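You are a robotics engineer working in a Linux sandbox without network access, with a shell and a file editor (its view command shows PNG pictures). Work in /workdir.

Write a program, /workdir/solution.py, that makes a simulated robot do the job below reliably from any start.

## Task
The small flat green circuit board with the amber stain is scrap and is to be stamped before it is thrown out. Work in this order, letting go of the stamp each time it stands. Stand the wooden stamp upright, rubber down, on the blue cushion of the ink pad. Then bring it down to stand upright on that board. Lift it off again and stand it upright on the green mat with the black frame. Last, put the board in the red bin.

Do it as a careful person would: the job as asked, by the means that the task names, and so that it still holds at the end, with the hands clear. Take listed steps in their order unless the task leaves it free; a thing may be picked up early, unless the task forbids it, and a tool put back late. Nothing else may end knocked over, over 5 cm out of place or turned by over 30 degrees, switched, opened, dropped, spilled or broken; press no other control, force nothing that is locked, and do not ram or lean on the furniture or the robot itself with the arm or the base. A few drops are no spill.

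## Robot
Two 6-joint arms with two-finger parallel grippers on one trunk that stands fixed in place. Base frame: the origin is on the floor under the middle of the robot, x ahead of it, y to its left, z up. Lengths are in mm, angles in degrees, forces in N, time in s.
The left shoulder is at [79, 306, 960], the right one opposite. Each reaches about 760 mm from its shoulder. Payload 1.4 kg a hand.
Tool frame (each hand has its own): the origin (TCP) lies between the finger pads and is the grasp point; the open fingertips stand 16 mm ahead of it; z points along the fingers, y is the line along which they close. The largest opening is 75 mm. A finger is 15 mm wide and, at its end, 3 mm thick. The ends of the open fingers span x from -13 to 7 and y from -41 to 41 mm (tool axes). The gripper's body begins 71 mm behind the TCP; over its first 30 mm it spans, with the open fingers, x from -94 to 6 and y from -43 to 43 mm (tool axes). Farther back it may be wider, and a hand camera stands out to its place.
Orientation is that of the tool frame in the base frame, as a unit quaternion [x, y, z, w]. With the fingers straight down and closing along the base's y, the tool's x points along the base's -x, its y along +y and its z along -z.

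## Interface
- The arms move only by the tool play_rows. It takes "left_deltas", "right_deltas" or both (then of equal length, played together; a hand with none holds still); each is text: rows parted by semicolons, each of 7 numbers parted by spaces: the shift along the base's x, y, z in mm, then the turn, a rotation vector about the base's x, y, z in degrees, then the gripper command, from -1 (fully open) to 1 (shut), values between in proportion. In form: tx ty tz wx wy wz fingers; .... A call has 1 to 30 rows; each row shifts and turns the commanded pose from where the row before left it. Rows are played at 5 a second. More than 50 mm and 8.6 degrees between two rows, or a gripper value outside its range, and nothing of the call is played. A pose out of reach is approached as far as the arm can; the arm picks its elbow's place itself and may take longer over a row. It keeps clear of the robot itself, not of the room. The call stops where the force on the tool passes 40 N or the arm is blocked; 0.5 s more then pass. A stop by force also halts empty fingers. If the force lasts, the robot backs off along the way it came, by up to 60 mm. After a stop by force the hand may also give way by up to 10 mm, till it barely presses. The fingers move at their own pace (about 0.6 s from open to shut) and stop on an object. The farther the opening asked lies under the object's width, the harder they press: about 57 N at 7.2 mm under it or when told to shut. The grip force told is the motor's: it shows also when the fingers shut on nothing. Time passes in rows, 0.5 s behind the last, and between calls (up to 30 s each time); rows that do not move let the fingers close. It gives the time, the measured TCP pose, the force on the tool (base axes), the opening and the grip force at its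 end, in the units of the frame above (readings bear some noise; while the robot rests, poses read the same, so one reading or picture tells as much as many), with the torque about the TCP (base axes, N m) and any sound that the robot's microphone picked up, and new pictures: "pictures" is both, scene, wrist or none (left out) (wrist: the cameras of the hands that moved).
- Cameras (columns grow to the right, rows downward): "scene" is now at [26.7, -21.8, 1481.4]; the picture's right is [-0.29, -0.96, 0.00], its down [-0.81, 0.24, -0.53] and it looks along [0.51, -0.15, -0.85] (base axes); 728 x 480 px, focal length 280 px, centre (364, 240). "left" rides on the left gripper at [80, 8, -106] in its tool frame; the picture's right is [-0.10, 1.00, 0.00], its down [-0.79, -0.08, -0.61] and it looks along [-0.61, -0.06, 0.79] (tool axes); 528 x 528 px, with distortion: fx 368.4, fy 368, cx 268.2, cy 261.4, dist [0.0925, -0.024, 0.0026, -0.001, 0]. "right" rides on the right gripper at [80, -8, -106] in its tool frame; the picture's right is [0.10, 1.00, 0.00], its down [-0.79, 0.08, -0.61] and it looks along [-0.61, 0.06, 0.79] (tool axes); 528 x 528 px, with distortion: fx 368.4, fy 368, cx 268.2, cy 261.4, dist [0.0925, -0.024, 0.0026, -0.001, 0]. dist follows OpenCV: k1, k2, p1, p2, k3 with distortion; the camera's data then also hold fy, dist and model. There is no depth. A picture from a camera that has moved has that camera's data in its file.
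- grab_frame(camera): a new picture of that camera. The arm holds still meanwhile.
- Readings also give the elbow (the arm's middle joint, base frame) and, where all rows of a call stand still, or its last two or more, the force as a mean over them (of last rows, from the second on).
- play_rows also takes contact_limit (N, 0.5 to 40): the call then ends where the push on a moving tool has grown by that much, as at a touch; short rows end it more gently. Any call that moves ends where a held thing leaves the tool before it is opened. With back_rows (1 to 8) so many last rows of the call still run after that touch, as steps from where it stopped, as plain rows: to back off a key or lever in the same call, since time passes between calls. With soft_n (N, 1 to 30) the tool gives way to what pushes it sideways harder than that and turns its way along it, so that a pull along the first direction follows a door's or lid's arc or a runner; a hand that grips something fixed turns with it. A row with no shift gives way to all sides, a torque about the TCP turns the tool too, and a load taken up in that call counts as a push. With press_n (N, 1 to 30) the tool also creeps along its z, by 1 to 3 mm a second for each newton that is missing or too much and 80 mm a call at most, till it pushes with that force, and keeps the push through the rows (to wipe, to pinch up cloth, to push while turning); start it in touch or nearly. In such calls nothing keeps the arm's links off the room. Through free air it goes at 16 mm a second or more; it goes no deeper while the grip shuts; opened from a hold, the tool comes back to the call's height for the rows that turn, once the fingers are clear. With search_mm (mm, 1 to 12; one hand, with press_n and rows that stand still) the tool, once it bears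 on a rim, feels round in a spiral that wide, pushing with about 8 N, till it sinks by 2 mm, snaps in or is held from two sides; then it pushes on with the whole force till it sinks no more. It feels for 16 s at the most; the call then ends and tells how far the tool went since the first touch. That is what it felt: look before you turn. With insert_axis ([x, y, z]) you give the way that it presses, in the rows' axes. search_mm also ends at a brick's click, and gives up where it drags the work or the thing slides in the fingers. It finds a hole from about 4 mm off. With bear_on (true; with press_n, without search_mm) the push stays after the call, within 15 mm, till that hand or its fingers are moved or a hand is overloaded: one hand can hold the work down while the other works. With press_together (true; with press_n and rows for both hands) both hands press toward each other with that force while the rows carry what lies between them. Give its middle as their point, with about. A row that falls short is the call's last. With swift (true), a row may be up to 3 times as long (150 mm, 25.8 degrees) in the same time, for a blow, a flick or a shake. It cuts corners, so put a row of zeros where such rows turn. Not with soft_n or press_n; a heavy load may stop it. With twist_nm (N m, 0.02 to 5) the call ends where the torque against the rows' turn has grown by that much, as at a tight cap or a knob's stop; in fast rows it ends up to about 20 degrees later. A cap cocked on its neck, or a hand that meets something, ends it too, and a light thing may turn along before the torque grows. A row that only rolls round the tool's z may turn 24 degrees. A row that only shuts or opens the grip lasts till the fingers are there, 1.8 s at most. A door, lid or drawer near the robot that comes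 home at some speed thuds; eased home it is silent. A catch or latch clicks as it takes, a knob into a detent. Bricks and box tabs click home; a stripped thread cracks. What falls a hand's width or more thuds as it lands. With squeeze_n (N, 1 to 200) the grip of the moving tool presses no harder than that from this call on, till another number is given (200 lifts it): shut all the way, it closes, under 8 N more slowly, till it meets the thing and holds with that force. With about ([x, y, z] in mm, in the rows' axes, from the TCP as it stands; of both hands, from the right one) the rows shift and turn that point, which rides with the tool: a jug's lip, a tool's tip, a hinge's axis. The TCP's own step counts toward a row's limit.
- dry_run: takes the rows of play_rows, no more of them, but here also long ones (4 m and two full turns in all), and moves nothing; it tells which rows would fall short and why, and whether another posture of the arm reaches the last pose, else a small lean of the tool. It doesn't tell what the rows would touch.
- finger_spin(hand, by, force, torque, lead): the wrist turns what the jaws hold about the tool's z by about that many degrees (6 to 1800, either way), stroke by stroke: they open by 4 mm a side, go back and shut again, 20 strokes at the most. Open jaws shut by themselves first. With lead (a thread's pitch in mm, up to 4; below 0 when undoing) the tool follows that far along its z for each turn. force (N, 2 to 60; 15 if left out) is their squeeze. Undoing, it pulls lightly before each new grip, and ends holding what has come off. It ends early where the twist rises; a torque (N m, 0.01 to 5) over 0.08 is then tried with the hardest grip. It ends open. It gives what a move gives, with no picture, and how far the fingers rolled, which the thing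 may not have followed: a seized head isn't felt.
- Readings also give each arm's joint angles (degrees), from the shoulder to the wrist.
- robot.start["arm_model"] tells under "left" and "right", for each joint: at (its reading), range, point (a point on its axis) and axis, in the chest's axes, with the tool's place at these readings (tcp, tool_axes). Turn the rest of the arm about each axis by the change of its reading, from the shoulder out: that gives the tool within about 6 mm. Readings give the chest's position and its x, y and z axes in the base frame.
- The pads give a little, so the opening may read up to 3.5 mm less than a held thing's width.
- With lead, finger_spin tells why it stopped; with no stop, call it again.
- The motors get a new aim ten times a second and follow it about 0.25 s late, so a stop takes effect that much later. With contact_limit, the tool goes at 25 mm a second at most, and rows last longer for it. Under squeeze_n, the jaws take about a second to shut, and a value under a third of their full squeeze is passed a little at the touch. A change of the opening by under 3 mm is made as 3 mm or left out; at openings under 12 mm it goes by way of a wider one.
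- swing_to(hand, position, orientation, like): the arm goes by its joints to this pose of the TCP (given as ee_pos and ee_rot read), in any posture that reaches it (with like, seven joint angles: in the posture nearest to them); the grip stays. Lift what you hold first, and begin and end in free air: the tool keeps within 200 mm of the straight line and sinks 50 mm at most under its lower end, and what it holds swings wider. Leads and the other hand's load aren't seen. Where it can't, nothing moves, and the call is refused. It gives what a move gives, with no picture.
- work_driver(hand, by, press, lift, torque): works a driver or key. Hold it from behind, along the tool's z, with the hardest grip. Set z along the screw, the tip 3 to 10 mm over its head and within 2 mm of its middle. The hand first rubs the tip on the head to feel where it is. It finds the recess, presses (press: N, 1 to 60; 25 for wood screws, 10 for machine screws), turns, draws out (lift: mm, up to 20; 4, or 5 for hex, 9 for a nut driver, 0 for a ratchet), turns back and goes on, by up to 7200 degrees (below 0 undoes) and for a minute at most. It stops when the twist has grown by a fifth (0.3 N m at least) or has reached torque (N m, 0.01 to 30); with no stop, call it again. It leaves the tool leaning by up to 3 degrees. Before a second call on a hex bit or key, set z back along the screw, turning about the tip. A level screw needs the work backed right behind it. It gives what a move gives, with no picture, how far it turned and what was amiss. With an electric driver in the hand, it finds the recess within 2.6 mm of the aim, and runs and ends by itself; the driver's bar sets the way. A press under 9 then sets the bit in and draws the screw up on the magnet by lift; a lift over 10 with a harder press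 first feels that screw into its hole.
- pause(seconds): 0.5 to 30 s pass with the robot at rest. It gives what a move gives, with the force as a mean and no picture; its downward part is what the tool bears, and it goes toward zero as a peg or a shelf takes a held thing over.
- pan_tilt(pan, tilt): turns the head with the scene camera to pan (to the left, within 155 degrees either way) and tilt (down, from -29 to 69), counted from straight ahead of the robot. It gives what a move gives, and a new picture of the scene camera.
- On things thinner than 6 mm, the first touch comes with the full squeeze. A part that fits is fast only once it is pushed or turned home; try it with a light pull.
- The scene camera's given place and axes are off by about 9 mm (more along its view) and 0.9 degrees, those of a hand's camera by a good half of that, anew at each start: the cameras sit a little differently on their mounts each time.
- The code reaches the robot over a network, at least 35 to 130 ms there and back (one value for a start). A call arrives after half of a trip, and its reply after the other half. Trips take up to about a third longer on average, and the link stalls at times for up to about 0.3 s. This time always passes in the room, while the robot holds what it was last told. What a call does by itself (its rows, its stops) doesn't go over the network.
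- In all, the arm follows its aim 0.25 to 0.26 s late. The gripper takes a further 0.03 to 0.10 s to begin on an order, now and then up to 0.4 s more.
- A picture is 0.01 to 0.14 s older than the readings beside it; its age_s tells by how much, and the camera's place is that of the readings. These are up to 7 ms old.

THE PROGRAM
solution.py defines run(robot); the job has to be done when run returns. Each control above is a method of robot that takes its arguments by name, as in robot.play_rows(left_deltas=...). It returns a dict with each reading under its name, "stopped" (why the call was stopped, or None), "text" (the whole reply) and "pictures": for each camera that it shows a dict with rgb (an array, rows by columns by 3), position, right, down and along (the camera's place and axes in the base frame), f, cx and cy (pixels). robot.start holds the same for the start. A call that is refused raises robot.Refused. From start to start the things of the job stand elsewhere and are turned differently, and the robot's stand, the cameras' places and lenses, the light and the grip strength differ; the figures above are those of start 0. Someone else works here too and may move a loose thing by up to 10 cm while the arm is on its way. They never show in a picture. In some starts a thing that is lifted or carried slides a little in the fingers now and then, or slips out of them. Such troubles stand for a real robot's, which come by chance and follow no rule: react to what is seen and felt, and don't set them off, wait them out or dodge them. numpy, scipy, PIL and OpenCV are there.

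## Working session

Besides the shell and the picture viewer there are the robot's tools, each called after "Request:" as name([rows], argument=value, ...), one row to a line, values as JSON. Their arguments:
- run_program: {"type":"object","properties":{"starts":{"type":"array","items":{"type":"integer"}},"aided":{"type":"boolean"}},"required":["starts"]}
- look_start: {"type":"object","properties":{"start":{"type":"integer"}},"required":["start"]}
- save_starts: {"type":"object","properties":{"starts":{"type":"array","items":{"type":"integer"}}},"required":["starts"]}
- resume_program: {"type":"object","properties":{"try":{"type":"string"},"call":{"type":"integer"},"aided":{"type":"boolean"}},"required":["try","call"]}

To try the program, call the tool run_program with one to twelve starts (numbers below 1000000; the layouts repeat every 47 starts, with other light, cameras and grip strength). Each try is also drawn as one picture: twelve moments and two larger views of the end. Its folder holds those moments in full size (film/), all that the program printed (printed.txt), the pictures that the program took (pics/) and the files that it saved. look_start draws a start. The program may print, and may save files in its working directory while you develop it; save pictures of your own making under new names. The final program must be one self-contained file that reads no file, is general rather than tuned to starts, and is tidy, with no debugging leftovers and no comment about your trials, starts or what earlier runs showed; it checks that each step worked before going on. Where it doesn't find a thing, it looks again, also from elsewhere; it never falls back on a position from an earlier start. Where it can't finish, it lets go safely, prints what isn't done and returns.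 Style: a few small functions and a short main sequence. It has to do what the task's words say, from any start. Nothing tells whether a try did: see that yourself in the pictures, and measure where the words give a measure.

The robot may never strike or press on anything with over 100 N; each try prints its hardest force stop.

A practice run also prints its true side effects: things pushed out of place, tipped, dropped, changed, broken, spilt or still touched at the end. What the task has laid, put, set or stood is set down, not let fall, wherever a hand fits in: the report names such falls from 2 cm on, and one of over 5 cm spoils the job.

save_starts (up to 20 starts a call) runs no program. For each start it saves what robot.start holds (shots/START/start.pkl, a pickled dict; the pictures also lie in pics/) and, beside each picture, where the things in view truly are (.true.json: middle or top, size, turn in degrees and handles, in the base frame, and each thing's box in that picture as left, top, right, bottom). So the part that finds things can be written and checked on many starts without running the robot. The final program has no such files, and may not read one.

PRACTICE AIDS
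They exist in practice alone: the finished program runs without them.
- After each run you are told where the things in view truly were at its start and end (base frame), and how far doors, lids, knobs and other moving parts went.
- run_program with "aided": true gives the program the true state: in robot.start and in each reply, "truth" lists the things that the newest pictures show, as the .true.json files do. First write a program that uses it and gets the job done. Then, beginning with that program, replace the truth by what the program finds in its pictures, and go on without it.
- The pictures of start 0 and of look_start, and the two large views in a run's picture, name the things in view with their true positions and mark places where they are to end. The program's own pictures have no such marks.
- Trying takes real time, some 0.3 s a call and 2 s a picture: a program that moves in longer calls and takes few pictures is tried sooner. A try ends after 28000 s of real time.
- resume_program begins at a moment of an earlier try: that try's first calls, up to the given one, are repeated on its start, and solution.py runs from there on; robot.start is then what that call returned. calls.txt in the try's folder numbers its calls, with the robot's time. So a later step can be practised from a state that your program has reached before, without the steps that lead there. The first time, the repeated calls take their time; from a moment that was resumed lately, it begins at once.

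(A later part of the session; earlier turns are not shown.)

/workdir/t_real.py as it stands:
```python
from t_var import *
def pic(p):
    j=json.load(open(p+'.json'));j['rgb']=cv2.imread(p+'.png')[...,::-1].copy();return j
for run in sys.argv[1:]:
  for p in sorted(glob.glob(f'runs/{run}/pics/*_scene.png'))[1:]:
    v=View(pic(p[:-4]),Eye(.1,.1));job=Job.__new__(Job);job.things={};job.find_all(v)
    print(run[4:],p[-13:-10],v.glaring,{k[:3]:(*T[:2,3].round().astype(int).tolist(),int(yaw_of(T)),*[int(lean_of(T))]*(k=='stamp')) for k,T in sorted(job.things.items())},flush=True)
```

View /tmp/m.png

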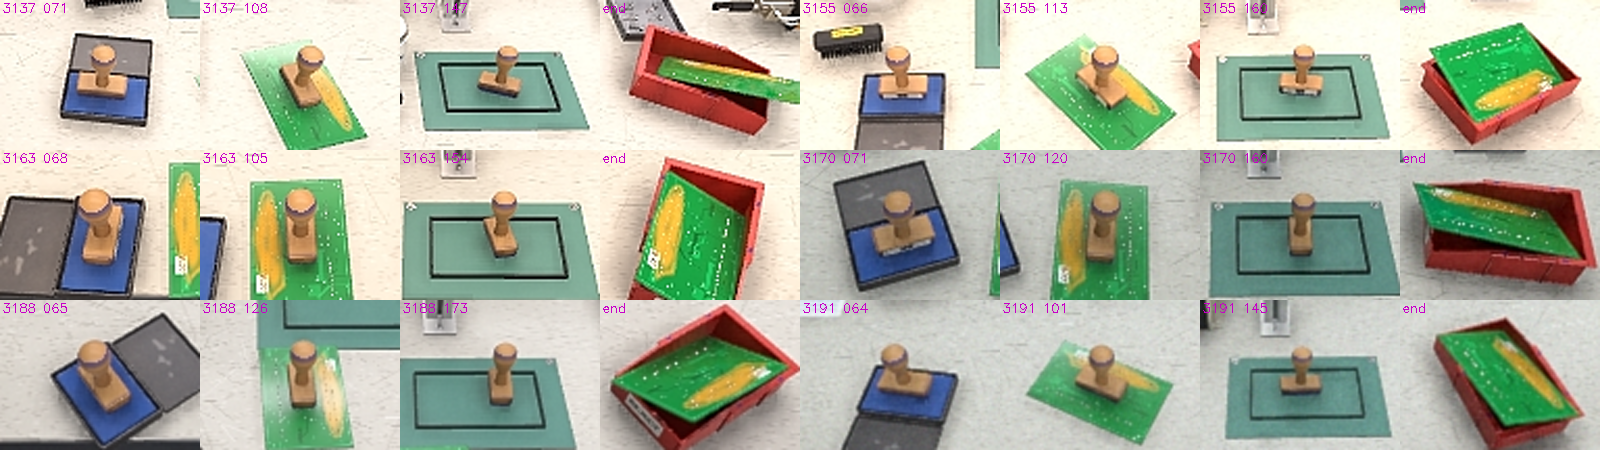

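Request:
run_program(starts=[4000,4002,4003,4004,4005,4006,4007,4008,4010,4044])

```text
start 4000: the program ran to its end; ended at 326 s after 232 calls; force stops 0; side effects: none; picture: runs/059_start4000/film.png
truly, at the start (base frame, mm): rubber stamp middle [429.0, 181.0, 924.0], turned -27.0 degrees; ink pad top [433.0, 43.0, 899.0], turned 176.0 degrees; freshly soldered board middle [400.0, -188.0, 887.0], turned 60.0 degrees; cleaning jig middle [690.0, -300.0, 889.0], turned -90.0 degrees; red reject bin top [400.0, -557.0, 888.0], turned -107.0 degrees; red reject bin middle [400.0, -558.0, 907.0], turned -107.0 degrees; route card middle [620.0, 150.0, 886.0], turned -90.0 degrees; ink pad middle [431.0, 7.0, 893.0], turned 176.0 degrees; grey screw dish middle [660.0, -530.0, 892.0], turned -90.0 degrees; antistatic brush middle [590.0, -70.0, 902.0], turned -80.0 degrees; hexagon socket middle [655.0, -631.0, 916.0], turned to 0.0 degrees (shut 0.0, open 360.0)
truly, at the end (base frame, mm): rubber stamp middle [702.0, -307.0, 927.0], turned 82.0 degrees; ink pad top [433.0, 43.0, 899.0], turned 176.0 degrees; freshly soldered board middle [408.0, -559.0, 923.0], turned 75.0 degrees; cleaning jig middle [690.0, -300.0, 889.0], turned -90.0 degrees; red reject bin middle [408.0, -569.0, 907.0], turned -105.0 degrees
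truly, parts that move: hexagon socket turns from 0 (shut) to 360 (open) degrees: 0 at the start, 0 to 0 on the way, 0 at the end; conveyor main switch turns from -45 (shut) to 45 (open) degrees: 45 at the start, 45 to 45 on the way, 45 at the end; blue return button slides from 0 (shut) to 4 (open) mm: -0 at the start, -0 to -0 on the way, -0 at the end; red stop button slides from 0 (shut) to 4 (open) mm: -0 at the start, -0 to -0 on the way, -0 at the end; green send button slides from 0 (shut) to 4 (open) mm: -0 at the start, -0 to -0 on the way, -0 at the end; bowl feeder switch turns from -12 (shut) to 12 (open) degrees: -12 at the start, -12 to -12 on the way, -12 at the end; feed rate dial turns from -45 (shut) to 45 (open) degrees: -45 at the start, -45 to -45 on the way, -45 at the end; driver spindle slides from 0 (shut) to 8 (open) mm: -0 at the start, -0 to -0 on the way, -0 at the end
Done.

start 4002: the program ran to its end; ended at 307 s after 188 calls; force stops 0; side effects: none; picture: runs/059_start4002/film.png
truly, at the start (base frame, mm): rubber stamp middle [497.0, 525.0, 924.0], turned -111.0 degrees; ink pad top [408.0, 240.0, 899.0], turned -34.0 degrees; freshly soldered board middle [436.0, 84.0, 887.0], turned -89.0 degrees; cleaning jig middle [690.0, 100.0, 889.0], turned -90.0 degrees; red reject bin top [508.0, -198.0, 888.0], turned -132.0 degrees; red reject bin middle [507.0, -199.0, 907.0], turned -132.0 degrees; route card middle [620.0, 550.0, 886.0], turned -90.0 degrees; amber standoff driver middle [673.0, -370.0, 913.0], turned -180.0 degrees; ink pad middle [428.0, 270.0, 893.0], turned -34.0 degrees; driver spindle middle [655.0, -255.0, 916.0], slid to -0.0 (shut 0.0, open 8.0); hexagon socket middle [655.0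, -231.0, 916.0], turned to 0.0 degrees (shut 0.0, open 360.0); antistatic brush middle [593.0, 330.0, 902.0], turned -80.0 degrees; grey screw dish middle [660.0, -130.0, 892.0], turned -90.0 degrees
truly, at the end (base frame, mm): rubber stamp middle [699.0, 98.0, 927.0], turned 90.0 degrees; ink pad top [408.0, 240.0, 899.0], turned -34.0 degrees; freshly soldered board middle [516.0, -200.0, 924.0], turned -135.0 degrees; cleaning jig middle [690.0, 100.0, 889.0], turned -90.0 degrees; ink pad middle [428.0, 270.0, 893.0], turned -34.0 degrees
truly, parts that move: driver spindle slides from 0 (shut) to 8 (open) mm: -0 at the start, -0 to -0 on the way, -0 at the end; hexagon socket turns from 0 (shut) to 360 (open) degrees: 0 at the start, 0 to 0 on the way, 0 at the end; conveyor main switch turns from -45 (shut) to 45 (open) degrees: 45 at the start, 45 to 45 on the way, 45 at the end; green send button slides from 0 (shut) to 4 (open) mm: -0 at the start, -0 to -0 on the way, -0 at the end; red stop button slides from 0 (shut) to 4 (open) mm: -0 at the start, -0 to -0 on the way, -0 at the end; blue return button slides from 0 (shut) to 4 (open) mm: -0 at the start, -0 to -0 on the way, -0 at the end; feed rate dial turns from -45 (shut) to 45 (open) degrees: -45 at the start, -45 to -45 on the way, -45 at the end; bowl feeder switch turns from -12 (shut) to 12 (open) degrees: -12 at the start, -12 to -12 on the way, -12 at the end
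Done.

start 4003: the program ran to its end; ended at 317 s after 212 calls; force stops 0; side effects: none; picture: runs/059_start4003/film.png
truly, at the start (base frame, mm): rubber stamp middle [416.0, 226.0, 924.0], turned 169.0 degrees; ink pad top [434.0, 3.0, 899.0], turned -4.0 degrees; freshly soldered board middle [510.0, -221.0, 887.0], turned 82.0 degrees; cleaning jig middle [740.0, -250.0, 889.0], turned -90.0 degrees; red reject bin middle [482.0, -441.0, 907.0], turned 54.0 degrees; ink pad middle [436.0, 39.0, 893.0], turned -4.0 degrees; route card middle [670.0, 200.0, 886.0], turned -90.0 degrees; grey screw dish middle [710.0, -480.0, 892.0], turned -90.0 degrees
truly, at the end (base frame, mm): rubber stamp middle [754.0, -253.0, 927.0], turned 91.0 degrees; ink pad top [434.0, 3.0, 899.0], turned -4.0 degrees; freshly soldered board middle [480.0, -451.0, 924.0], turned 52.0 degrees; cleaning jig middle [740.0, -250.0, 889.0], turned -90.0 degrees; red reject bin top [491.0, -444.0, 888.0], turned 54.0 degrees; red reject bin middle [492.0, -442.0, 907.0], turned 54.0 degrees
truly, parts that move: hexagon socket turns from 0 (shut) to 360 (open) degrees: 0 at the start, 0 to 0 on the way, 0 at the end; driver spindle slides from 0 (shut) to 8 (open) mm: -0 at the start, -0 to -0 on the way, -0 at the end; feed rate dial turns from -45 (shut) to 45 (open) degrees: -45 at the start, -45 to -45 on the way, -45 at the end
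Done.

start 4004: the program ran to its end; ended at 354 s after 222 calls; force stops 0; side effects: none; picture: runs/059_start4004/film.png
truly, at the start (base frame, mm): rubber stamp middle [623.0, 206.0, 924.0], turned 48.0 degrees; ink pad top [527.0, 40.0, 899.0], turned -57.0 degrees; freshly soldered board middle [524.0, -199.0, 887.0], turned 83.0 degrees; cleaning jig middle [790.0, -200.0, 889.0], turned -90.0 degrees; red reject bin middle [551.0, -445.0, 907.0], turned -157.0 degrees; ink pad middle [558.0, 60.0, 893.0], turned -57.0 degrees; route card middle [720.0, 250.0, 886.0], turned -90.0 degrees
truly, at the end (base frame, mm): rubber stamp middle [798.0, -194.0, 927.0], turned -85.0 degrees; ink pad top [528.0, 40.0, 899.0], turned -57.0 degrees; freshly soldered board middle [560.0, -445.0, 924.0], turned 19.0 degrees; cleaning jig middle [790.0, -200.0, 889.0], turned -90.0 degrees; red reject bin top [565.0, -447.0, 888.0], turned -160.0 degrees; red reject bin middle [564.0, -448.0, 907.0], turned -160.0 degrees
truly, parts that move: conveyor main switch turns from -45 (shut) to 45 (open) degrees: 45 at the start, 45 to 45 on the way, 45 at the end; green send button slides from 0 (shut) to 4 (open) mm: -0 at the start, -0 to -0 on the way, -0 at the end; red stop button slides from 0 (shut) to 4 (open) mm: -0 at the start, -0 to -0 on the way, -0 at the end; blue return button slides from 0 (shut) to 4 (open) mm: -0 at the start, -0 to -0 on the way, -0 at the end; bowl feeder switch turns from -12 (shut) to 12 (open) degrees: -12 at the start, -12 to -12 on the way, -12 at the end; feed rate dial turns from -45 (shut) to 45 (open) degrees: -45 at the start, -45 to -45 on the way, -45 at the end; hexagon socket turns from 0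 (shut) to 360 (open) degrees: 0 at the start, 0 to 0 on the way, 0 at the end; driver spindle slides from 0 (shut) to 8 (open) mm: -0 at the start, -0 to -0 on the way, -0 at the end
Setback: the stamp is not where it was.
Done.

start 4005: the program ran to its end; ended at 338 s after 225 calls; force stops 0; side effects: none; picture: runs/059_start4005/film.png
truly, at the start (base frame, mm): rubber stamp middle [469.0, 357.0, 924.0], turned 63.0 degrees; ink pad top [507.0, 169.0, 899.0], turned -4.0 degrees; freshly soldered board middle [478.0, -90.0, 887.0], turned -140.0 degrees; cleaning jig middle [690.0, -100.0, 889.0], turned -90.0 degrees; red reject bin middle [476.0, -476.0, 907.0], turned 99.0 degrees; ink pad middle [510.0, 205.0, 893.0], turned -4.0 degrees; route card middle [620.0, 350.0, 886.0], turned -90.0 degrees; hexagon socket middle [655.0, -431.0, 916.0], turned to 0.0 degrees (shut 0.0, open 360.0); grey screw dish middle [660.0, -330.0, 892.0], turned -90.0 degrees; driver spindle middle [655.0, -455.0, 916.0], slid to -0.0 (shut 0.0, open 8.0); amber standoff driver middle [673.0, -570.0, 913.0], turned -180.0 degrees; antistatic brush middle [640.0, 93.0, 902.0], turned -80.0 degrees
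truly, at the end (base frame, mm): rubber stamp middle [701.0, -93.0, 927.0], turned 91.0 degrees; ink pad top [507.0, 169.0, 899.0], turned -4.0 degrees; freshly soldered board middle [473.0, -483.0, 924.0], turned 98.0 degrees; cleaning jig middle [690.0, -100.0, 889.0], turned -90.0 degrees; red reject bin top [468.0, -486.0, 888.0], turned 96.0 degrees; red reject bin middle [468.0, -485.0, 907.0], turned 96.0 degrees
truly, parts that move: hexagon socket turns from 0 (shut) to 360 (open) degrees: 0 at the start, 0 to 0 on the way, 0 at the end; driver spindle slides from 0 (shut) to 8 (open) mm: -0 at the start, -0 to -0 on the way, -0 at the end; conveyor main switch turns from -45 (shut) to 45 (open) degrees: 45 at the start, 45 to 45 on the way, 45 at the end; bowl feeder switch turns from -12 (shut) to 12 (open) degrees: -12 at the start, -12 to -12 on the way, -12 at the end; green send button slides from 0 (shut) to 4 (open) mm: -0 at the start, -0 to -0 on the way, -0 at the end; feed rate dial turns from -45 (shut) to 45 (open) degrees: -45 at the start, -45 to -45 on the way, -45 at the end; red stop button slides from 0 (shut) to 4 (open) mm: -0 at the start, -0 to -0 on the way, -0 at the end; blue return button slides from 0 (shut) to 4 (open) mm: -0 at the start, -0 to -0 on the way, -0 at the end
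Done.

start 4006: the program ran to its end; ended at 302 s after 196 calls; force stops 0; side effects: none; picture: runs/059_start4006/film.png
truly, at the start (base frame, mm): rubber stamp middle [525.0, 286.0, 924.0], turned 76.0 degrees; ink pad top [427.0, 138.0, 899.0], turned -81.0 degrees; freshly soldered board middle [393.0, -14.0, 887.0], turned -157.0 degrees; cleaning jig middle [690.0, -50.0, 889.0], turned -90.0 degrees; red reject bin top [506.0, -305.0, 888.0], turned 177.0 degrees; red reject bin middle [505.0, -305.0, 907.0], turned 177.0 degrees; ink pad middle [463.0, 143.0, 893.0], turned -81.0 degrees; route card middle [620.0, 400.0, 886.0], turned -90.0 degrees; hexagon socket middle [655.0, -381.0, 916.0], turned to 0.0 degrees (shut 0.0, open 360.0); driver spindle middle [655.0, -405.0, 916.0], slid to -0.0 (shut 0.0, open 8.0); grey screw dish middle [660.0, -280.0, 892.0], turned -90.0 degrees; amber standoff driver middle [673.0, -520.0, 913.0], turned -180.0 degrees; antistatic brush middle [640.0, 151.0, 902.0], turned -80.0 degrees
truly, at the end (base frame, mm): rubber stamp middle [686.0, -55.0, 927.0], turned 74.0 degrees; ink pad top [427.0, 137.0, 899.0], turned -81.0 degrees; freshly soldered board middle [514.0, -309.0, 925.0], turned 179.0 degrees; cleaning jig middle [690.0, -50.0, 889.0], turned -90.0 degrees; red reject bin middle [514.0, -316.0, 907.0], turned 176.0 degrees
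truly, parts that move: hexagon socket turns from 0 (shut) to 360 (open) degrees: 0 at the start, 0 to 0 on the way, 0 at the end; driver spindle slides from 0 (shut) to 8 (open) mm: -0 at the start, -0 to -0 on the way, -0 at the end; conveyor main switch turns from -45 (shut) to 45 (open) degrees: 45 at the start, 45 to 45 on the way, 45 at the end; green send button slides from 0 (shut) to 4 (open) mm: -0 at the start, -0 to -0 on the way, -0 at the end; red stop button slides from 0 (shut) to 4 (open) mm: -0 at the start, -0 to -0 on the way, -0 at the end; blue return button slides from 0 (shut) to 4 (open) mm: -0 at the start, -0 to -0 on the way, -0 at the end; feed rate dial turns from -45 (shut) to 45 (open) degrees: -45 at the start, -45 to -45 on the way, -45 at the end; bowl feeder switch turns from -12 (shut) to 12 (open) degrees: -12 at the start, -12 to -12 on the way, -12 at the end
Done.

start 4007: the program ran to its end; ended at 325 s after 212 calls; force stops 0; side effects: none; picture: runs/059_start4007/film.png
truly, at the start (base frame, mm): rubber stamp middle [513.0, 281.0, 924.0], turned -86.0 degrees; ink pad top [429.0, 139.0, 899.0], turned 76.0 degrees; freshly soldered board middle [521.0, -96.0, 887.0], turned 5.0 degrees; cleaning jig middle [690.0, -100.0, 889.0], turned -90.0 degrees; red reject bin top [420.0, -294.0, 888.0], turned -25.0 degrees; red reject bin middle [421.0, -295.0, 907.0], turned -25.0 degrees; ink pad middle [394.0, 148.0, 893.0], turned 76.0 degrees; route card middle [620.0, 350.0, 886.0], turned -90.0 degrees; hexagon socket middle [655.0, -431.0, 916.0], turned to 0.0 degrees (shut 0.0, open 360.0); grey screw dish middle [660.0, -330.0, 892.0], turned -90.0 degrees; driver spindle middle [655.0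, -455.0, 916.0], slid to -0.0 (shut 0.0, open 8.0); antistatic brush middle [640.0, 163.0, 902.0], turned -80.0 degrees; amber standoff driver middle [673.0, -570.0, 913.0], turned -180.0 degrees
truly, at the end (base frame, mm): rubber stamp middle [703.0, -135.0, 927.0], turned -171.0 degrees; ink pad top [429.0, 139.0, 899.0], turned 76.0 degrees; freshly soldered board middle [427.0, -303.0, 922.0], turned -29.0 degrees; cleaning jig middle [690.0, -100.0, 889.0], turned -90.0 degrees; red reject bin middle [436.0, -309.0, 907.0], turned -29.0 degrees
truly, parts that move: hexagon socket turns from 0 (shut) to 360 (open) degrees: 0 at the start, 0 to 0 on the way, 0 at the end; driver spindle slides from 0 (shut) to 8 (open) mm: -0 at the start, -0 to -0 on the way, -0 at the end; conveyor main switch turns from -45 (shut) to 45 (open) degrees: 45 at the start, 45 to 45 on the way, 45 at the end; green send button slides from 0 (shut) to 4 (open) mm: -0 at the start, -0 to -0 on the way, -0 at the end; red stop button slides from 0 (shut) to 4 (open) mm: -0 at the start, -0 to -0 on the way, -0 at the end; blue return button slides from 0 (shut) to 4 (open) mm: -0 at the start, -0 to -0 on the way, -0 at the end; bowl feeder switch turns from -12 (shut) to 12 (open) degrees: -12 at the start, -12 to -12 on the way, -12 at the end; feed rate dial turns from -45 (shut) to 45 (open) degrees: -45 at the start, -45 to -45 on the way, -45 at the end
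Done.

start 4008: the program ran to its end; ended at 321 s after 214 calls; force stops 0; side effects: none; picture: runs/059_start4008/film.png
truly, at the start (base frame, mm): rubber stamp middle [550.0, 251.0, 924.0], turned 93.0 degrees; ink pad top [500.0, 1.0, 899.0], turned 16.0 degrees; freshly soldered board middle [525.0, -162.0, 887.0], turned -76.0 degrees; cleaning jig middle [690.0, -100.0, 889.0], turned -90.0 degrees; red reject bin top [507.0, -406.0, 888.0], turned -78.0 degrees; red reject bin middle [507.0, -407.0, 907.0], turned -78.0 degrees; route card middle [620.0, 350.0, 886.0], turned -90.0 degrees; hexagon socket middle [655.0, -431.0, 916.0], turned to 0.0 degrees (shut 0.0, open 360.0); grey screw dish middle [660.0, -330.0, 892.0], turned -90.0 degrees; driver spindle middle [655.0, -455.0, 916.0], slid to -0.0 (shut 0.0, open 8.0); ink pad middle [490.0, 36.0, 893.0], turned 16.0 degrees; amber standoff driver middle [673.0, -570.0, 913.0], turned -180.0 degrees; antistatic brush middle [640.0, 88.0, 902.0], turned -80.0 degrees
truly, at the end (base frame, mm): rubber stamp middle [697.0, -98.0, 927.0], turned -93.0 degrees; ink pad top [500.0, 1.0, 899.0], turned 16.0 degrees; freshly soldered board middle [509.0, -394.0, 924.0], turned -79.0 degrees; cleaning jig middle [690.0, -100.0, 889.0], turned -90.0 degrees; red reject bin middle [514.0, -408.0, 907.0], turned -79.0 degrees
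truly, parts that move: hexagon socket turns from 0 (shut) to 360 (open) degrees: 0 at the start, 0 to 0 on the way, 0 at the end; driver spindle slides from 0 (shut) to 8 (open) mm: -0 at the start, -0 to -0 on the way, -0 at the end; feed rate dial turns from -45 (shut) to 45 (open) degrees: -45 at the start, -45 to -45 on the way, -45 at the end; conveyor main switch turns from -45 (shut) to 45 (open) degrees: 45 at the start, 45 to 45 on the way, 45 at the end; green send button slides from 0 (shut) to 4 (open) mm: -0 at the start, -0 to -0 on the way, -0 at the end; bowl feeder switch turns from -12 (shut) to 12 (open) degrees: -12 at the start, -12 to -12 on the way, -12 at the end; red stop button slides from 0 (shut) to 4 (open) mm: -0 at the start, -0 to -0 on the way, -0 at the end; blue return button slides from 0 (shut) to 4 (open) mm: -0 at the start, -0 to -0 on the way, -0 at the end
Done.

start 4010: the program ran to its end; ended at 330 s after 216 calls; force stops 0; side effects: none; picture: runs/059_start4010/film.png
truly, at the start (base frame, mm): rubber stamp middle [523.0, 330.0, 924.0], turned -33.0 degrees; ink pad top [413.0, 171.0, 899.0], turned -88.0 degrees; freshly soldered board middle [491.0, -92.0, 887.0], turned 0.0 degrees; cleaning jig middle [690.0, -100.0, 889.0], turned -90.0 degrees; red reject bin top [428.0, -295.0, 888.0], turned -135.0 degrees; ink pad middle [449.0, 172.0, 893.0], turned -88.0 degrees; red reject bin middle [427.0, -296.0, 907.0], turned -135.0 degrees; route card middle [620.0, 350.0, 886.0], turned -90.0 degrees; antistatic brush middle [640.0, 209.0, 902.0], turned -80.0 degrees; driver spindle middle [655.0, -455.0, 916.0], slid to -0.0 (shut 0.0, open 8.0); hexagon socket middle [655.0, -431.0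, 916.0], turned to 0.0 degrees (shut 0.0, open 360.0); steel screw middle [636.0, -345.0, 891.0], turned -41.0 degrees; steel screw middle [637.0, -309.0, 891.0], turned -53.0 degrees
truly, at the end (base frame, mm): rubber stamp middle [701.0, -91.0, 927.0], turned -180.0 degrees; ink pad top [413.0, 171.0, 899.0], turned -88.0 degrees; freshly soldered board middle [442.0, -293.0, 924.0], turned 41.0 degrees; cleaning jig middle [690.0, -100.0, 889.0], turned -90.0 degrees; red reject bin middle [445.0, -295.0, 907.0], turned -140.0 degrees
truly, parts that move: driver spindle slides from 0 (shut) to 8 (open) mm: -0 at the start, -0 to -0 on the way, -0 at the end; hexagon socket turns from 0 (shut) to 360 (open) degrees: 0 at the start, 0 to 0 on the way, 0 at the end; conveyor main switch turns from -45 (shut) to 45 (open) degrees: 45 at the start, 45 to 45 on the way, 45 at the end; red stop button slides from 0 (shut) to 4 (open) mm: -0 at the start, -0 to -0 on the way, -0 at the end; green send button slides from 0 (shut) to 4 (open) mm: -0 at the start, -0 to -0 on the way, -0 at the end; blue return button slides from 0 (shut) to 4 (open) mm: -0 at the start, -0 to -0 on the way, -0 at the end; bowl feeder switch turns from -12 (shut) to 12 (open) degrees: -12 at the start, -12 to -12 on the way, -12 at the end; feed rate dial turns from -45 (shut) to 45 (open) degrees: -45 at the start, -45 to -45 on the way, -45 at the end
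Done.

start 4044: the program ran to its end; ended at 339 s after 230 calls; force stops 0; side effects: none; picture: runs/059_start4044/film.png
truly, at the start (base frame, mm): rubber stamp middle [655.0, 135.0, 924.0], turned 57.0 degrees; ink pad top [535.0, -34.0, 899.0], turned -92.0 degrees; freshly soldered board middle [531.0, -200.0, 887.0], turned -58.0 degrees; cleaning jig middle [790.0, -200.0, 889.0], turned -90.0 degrees; red reject bin middle [576.0, -465.0, 907.0], turned -177.0 degrees; ink pad middle [571.0, -35.0, 893.0], turned -92.0 degrees; route card middle [720.0, 250.0, 886.0], turned -90.0 degrees
truly, at the end (base frame, mm): rubber stamp middle [771.0, -231.0, 927.0], turned 86.0 degrees; ink pad top [535.0, -34.0, 899.0], turned -92.0 degrees; freshly soldered board middle [591.0, -462.0, 924.0], turned 3.0 degrees; cleaning jig middle [790.0, -200.0, 889.0], turned -90.0 degrees; red reject bin middle [592.0, -468.0, 907.0], turned -180.0 degrees
truly, parts that move: conveyor main switch turns from -45 (shut) to 45 (open) degrees: 45 at the start, 45 to 45 on the way, 45 at the end; green send button slides from 0 (shut) to 4 (open) mm: -0 at the start, -0 to -0 on the way, -0 at the end; red stop button slides from 0 (shut) to 4 (open) mm: -0 at the start, -0 to -0 on the way, -0 at the end; bowl feeder switch turns from -12 (shut) to 12 (open) degrees: -12 at the start, -12 to -12 on the way, -12 at the end; blue return button slides from 0 (shut) to 4 (open) mm: -0 at the start, -0 to -0 on the way, -0 at the end; feed rate dial turns from -45 (shut) to 45 (open) degrees: -45 at the start, -45 to -45 on the way, -45 at the end; hexagon socket turns from 0 (shut) to 360 (open) degrees: 0 at the start, 0 to 0 on the way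, 0 at the end; driver spindle slides from 0 (shut) to 8 (open) mm: -0 at the start, -0 to -0 on the way, -0 at the end
Done.
```

```bash
cd /workdir && export OMP_NUM_THREADS=1 OPENBLAS_NUM_THREADS=1 && python t_check.py 059
```

```text
runs/059_start4000 ['bench', 'cushion 12', 'board 26', 'mat 22'] Done.
runs/059_start4002 ['bench', 'cushion 13', 'board 33', 'mat 30'] Done.
runs/059_start4003 ['bench', 'cushion 15', 'board 34', 'mat 21'] Done.
runs/059_start4004 ['bench', 'cushion 11', 'board 20', 'mat 28'] Setback: the stamp is not where it was. | Done.
runs/059_start4005 ['bench', 'cushion 13', 'board 25', 'mat 28'] Done.
runs/059_start4006 ['bench', 'cushion 10', 'board 32', 'mat 23'] Done.
runs/059_start4007 ['bench', 'cushion 15', 'board 32', 'mat 7'] Done.
runs/059_start4008 ['bench', 'cushion 11', 'board 33', 'mat 33'] Done.
runs/059_start4010 ['bench', 'cushion 9', 'board 26', 'mat 13'] Done.
runs/059_start4044 ['bench', 'cushion 3', 'board 25', 'mat 14'] Done.
```

View /tmp/m.png

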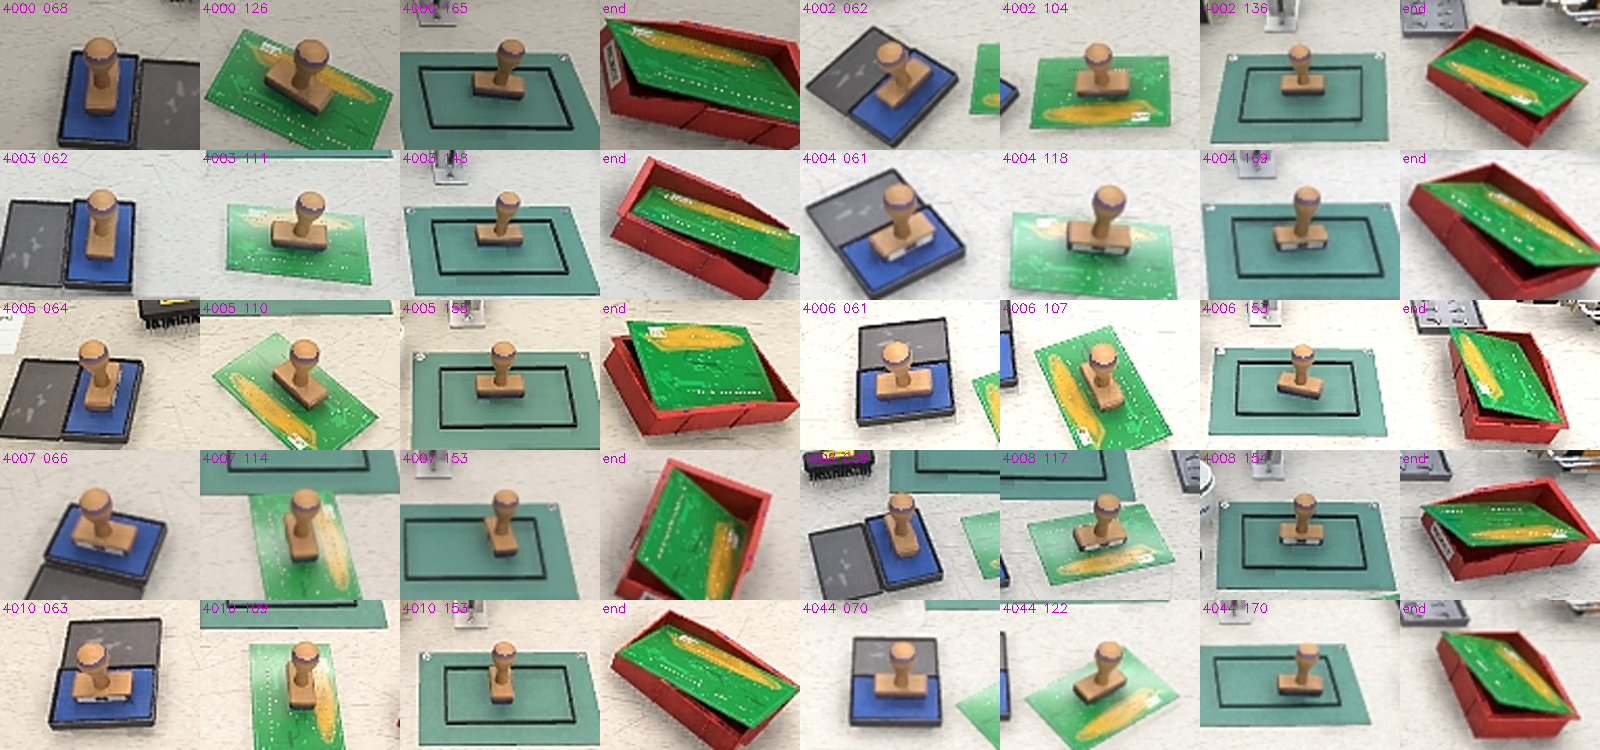

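```bash
cd /workdir && export OMP_NUM_THREADS=1 OPENBLAS_NUM_THREADS=1 && python t_real.py 059_start4004 2>&1 | cut -c1-220 | head -30
```

```text
start4004 007 False {'bin': (566, -441, -157), 'boa': (535, -194, 82), 'cus': (535, 47, 122), 'mat': (803, -195, 90), 'sta': (630, 213, 48, 0)}
start4004 022 False {'bin': (566, -441, -157), 'boa': (535, -194, 82), 'cus': (535, 47, 123), 'mat': (803, -195, 90), 'sta': (630, 213, 48, 0)}
start4004 023 False {'bin': (566, -441, -157), 'boa': (535, -194, 82), 'cus': (535, 47, 123), 'mat': (803, -195, 90), 'sta': (630, 213, 48, 0)}
start4004 061 False {'bin': (566, -441, -157), 'boa': (535, -194, 82), 'cus': (535, 46, 122), 'mat': (803, -195, 90), 'sta': (541, 45, 123, 0)}
start4004 062 False {'bin': (566, -441, -157), 'boa': (535, -194, 82), 'cus': (535, 46, 122), 'mat': (803, -195, 90), 'sta': (541, 46, 122, 0)}
start4004 118 False {'bin': (566, -441, -157), 'boa': (535, -194, 82), 'cus': (535, 47, 122), 'mat': (803, -195, 90), 'sta': (549, -201, 82, 0)}
start4004 119 False {'bin': (566, -441, -157), 'boa': (535, -194, 82), 'cus': (535, 47, 123), 'mat': (803, -195, 90), 'sta': (549, -201, 82, 0)}
start4004 128 False {'bin': (566, -441, -157), 'boa': (535, -194, 82), 'cus': (535, 47, 122), 'mat': (803, -195, 90), 'sta': (549, -201, 82, 0)}
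start4004 169 False {'bin': (566, -441, -157), 'boa': (535, -194, 83), 'cus': (535, 47, 123), 'mat': (803, -195, 90), 'sta': (810, -188, 95, 0)}
start4004 170 False {'bin': (566, -441, -157), 'boa': (535, -194, 82), 'cus': (535, 47, 122), 'mat': (803, -195, 90), 'sta': (810, -188, 94, 0)}
start4004 171 False {'bin': (566, -441, -157), 'boa': (535, -194, 82), 'cus': (535, 47, 122), 'mat': (803, -195, 90), 'sta': (810, -188, 94, 0)}
start4004 219 False {'bin': (566, -441, -157), 'boa': (465, -139, 57), 'cus': (535, 47, 122), 'mat': (803, -195, 90), 'sta': (810, -188, 94, 0)}
start4004 225 False {'bin': (566, -441, -157), 'cus': (535, 47, 123), 'mat': (803, -195, 90), 'sta': (810, -188, 94, 0)}
start4004 250 False {'bin': (579, -445, 20), 'boa': (609, -475, 22), 'cus': (535, 47, 123), 'mat': (803, -195, 90), 'sta': (810, -188, 95, 0)}
start4004 251 False {'bin': (579, -445, 20), 'boa': (608, -475, 22), 'cus': (535, 47, 123), 'mat': (803, -195, 90), 'sta': (810, -188, 94, 0)}
```

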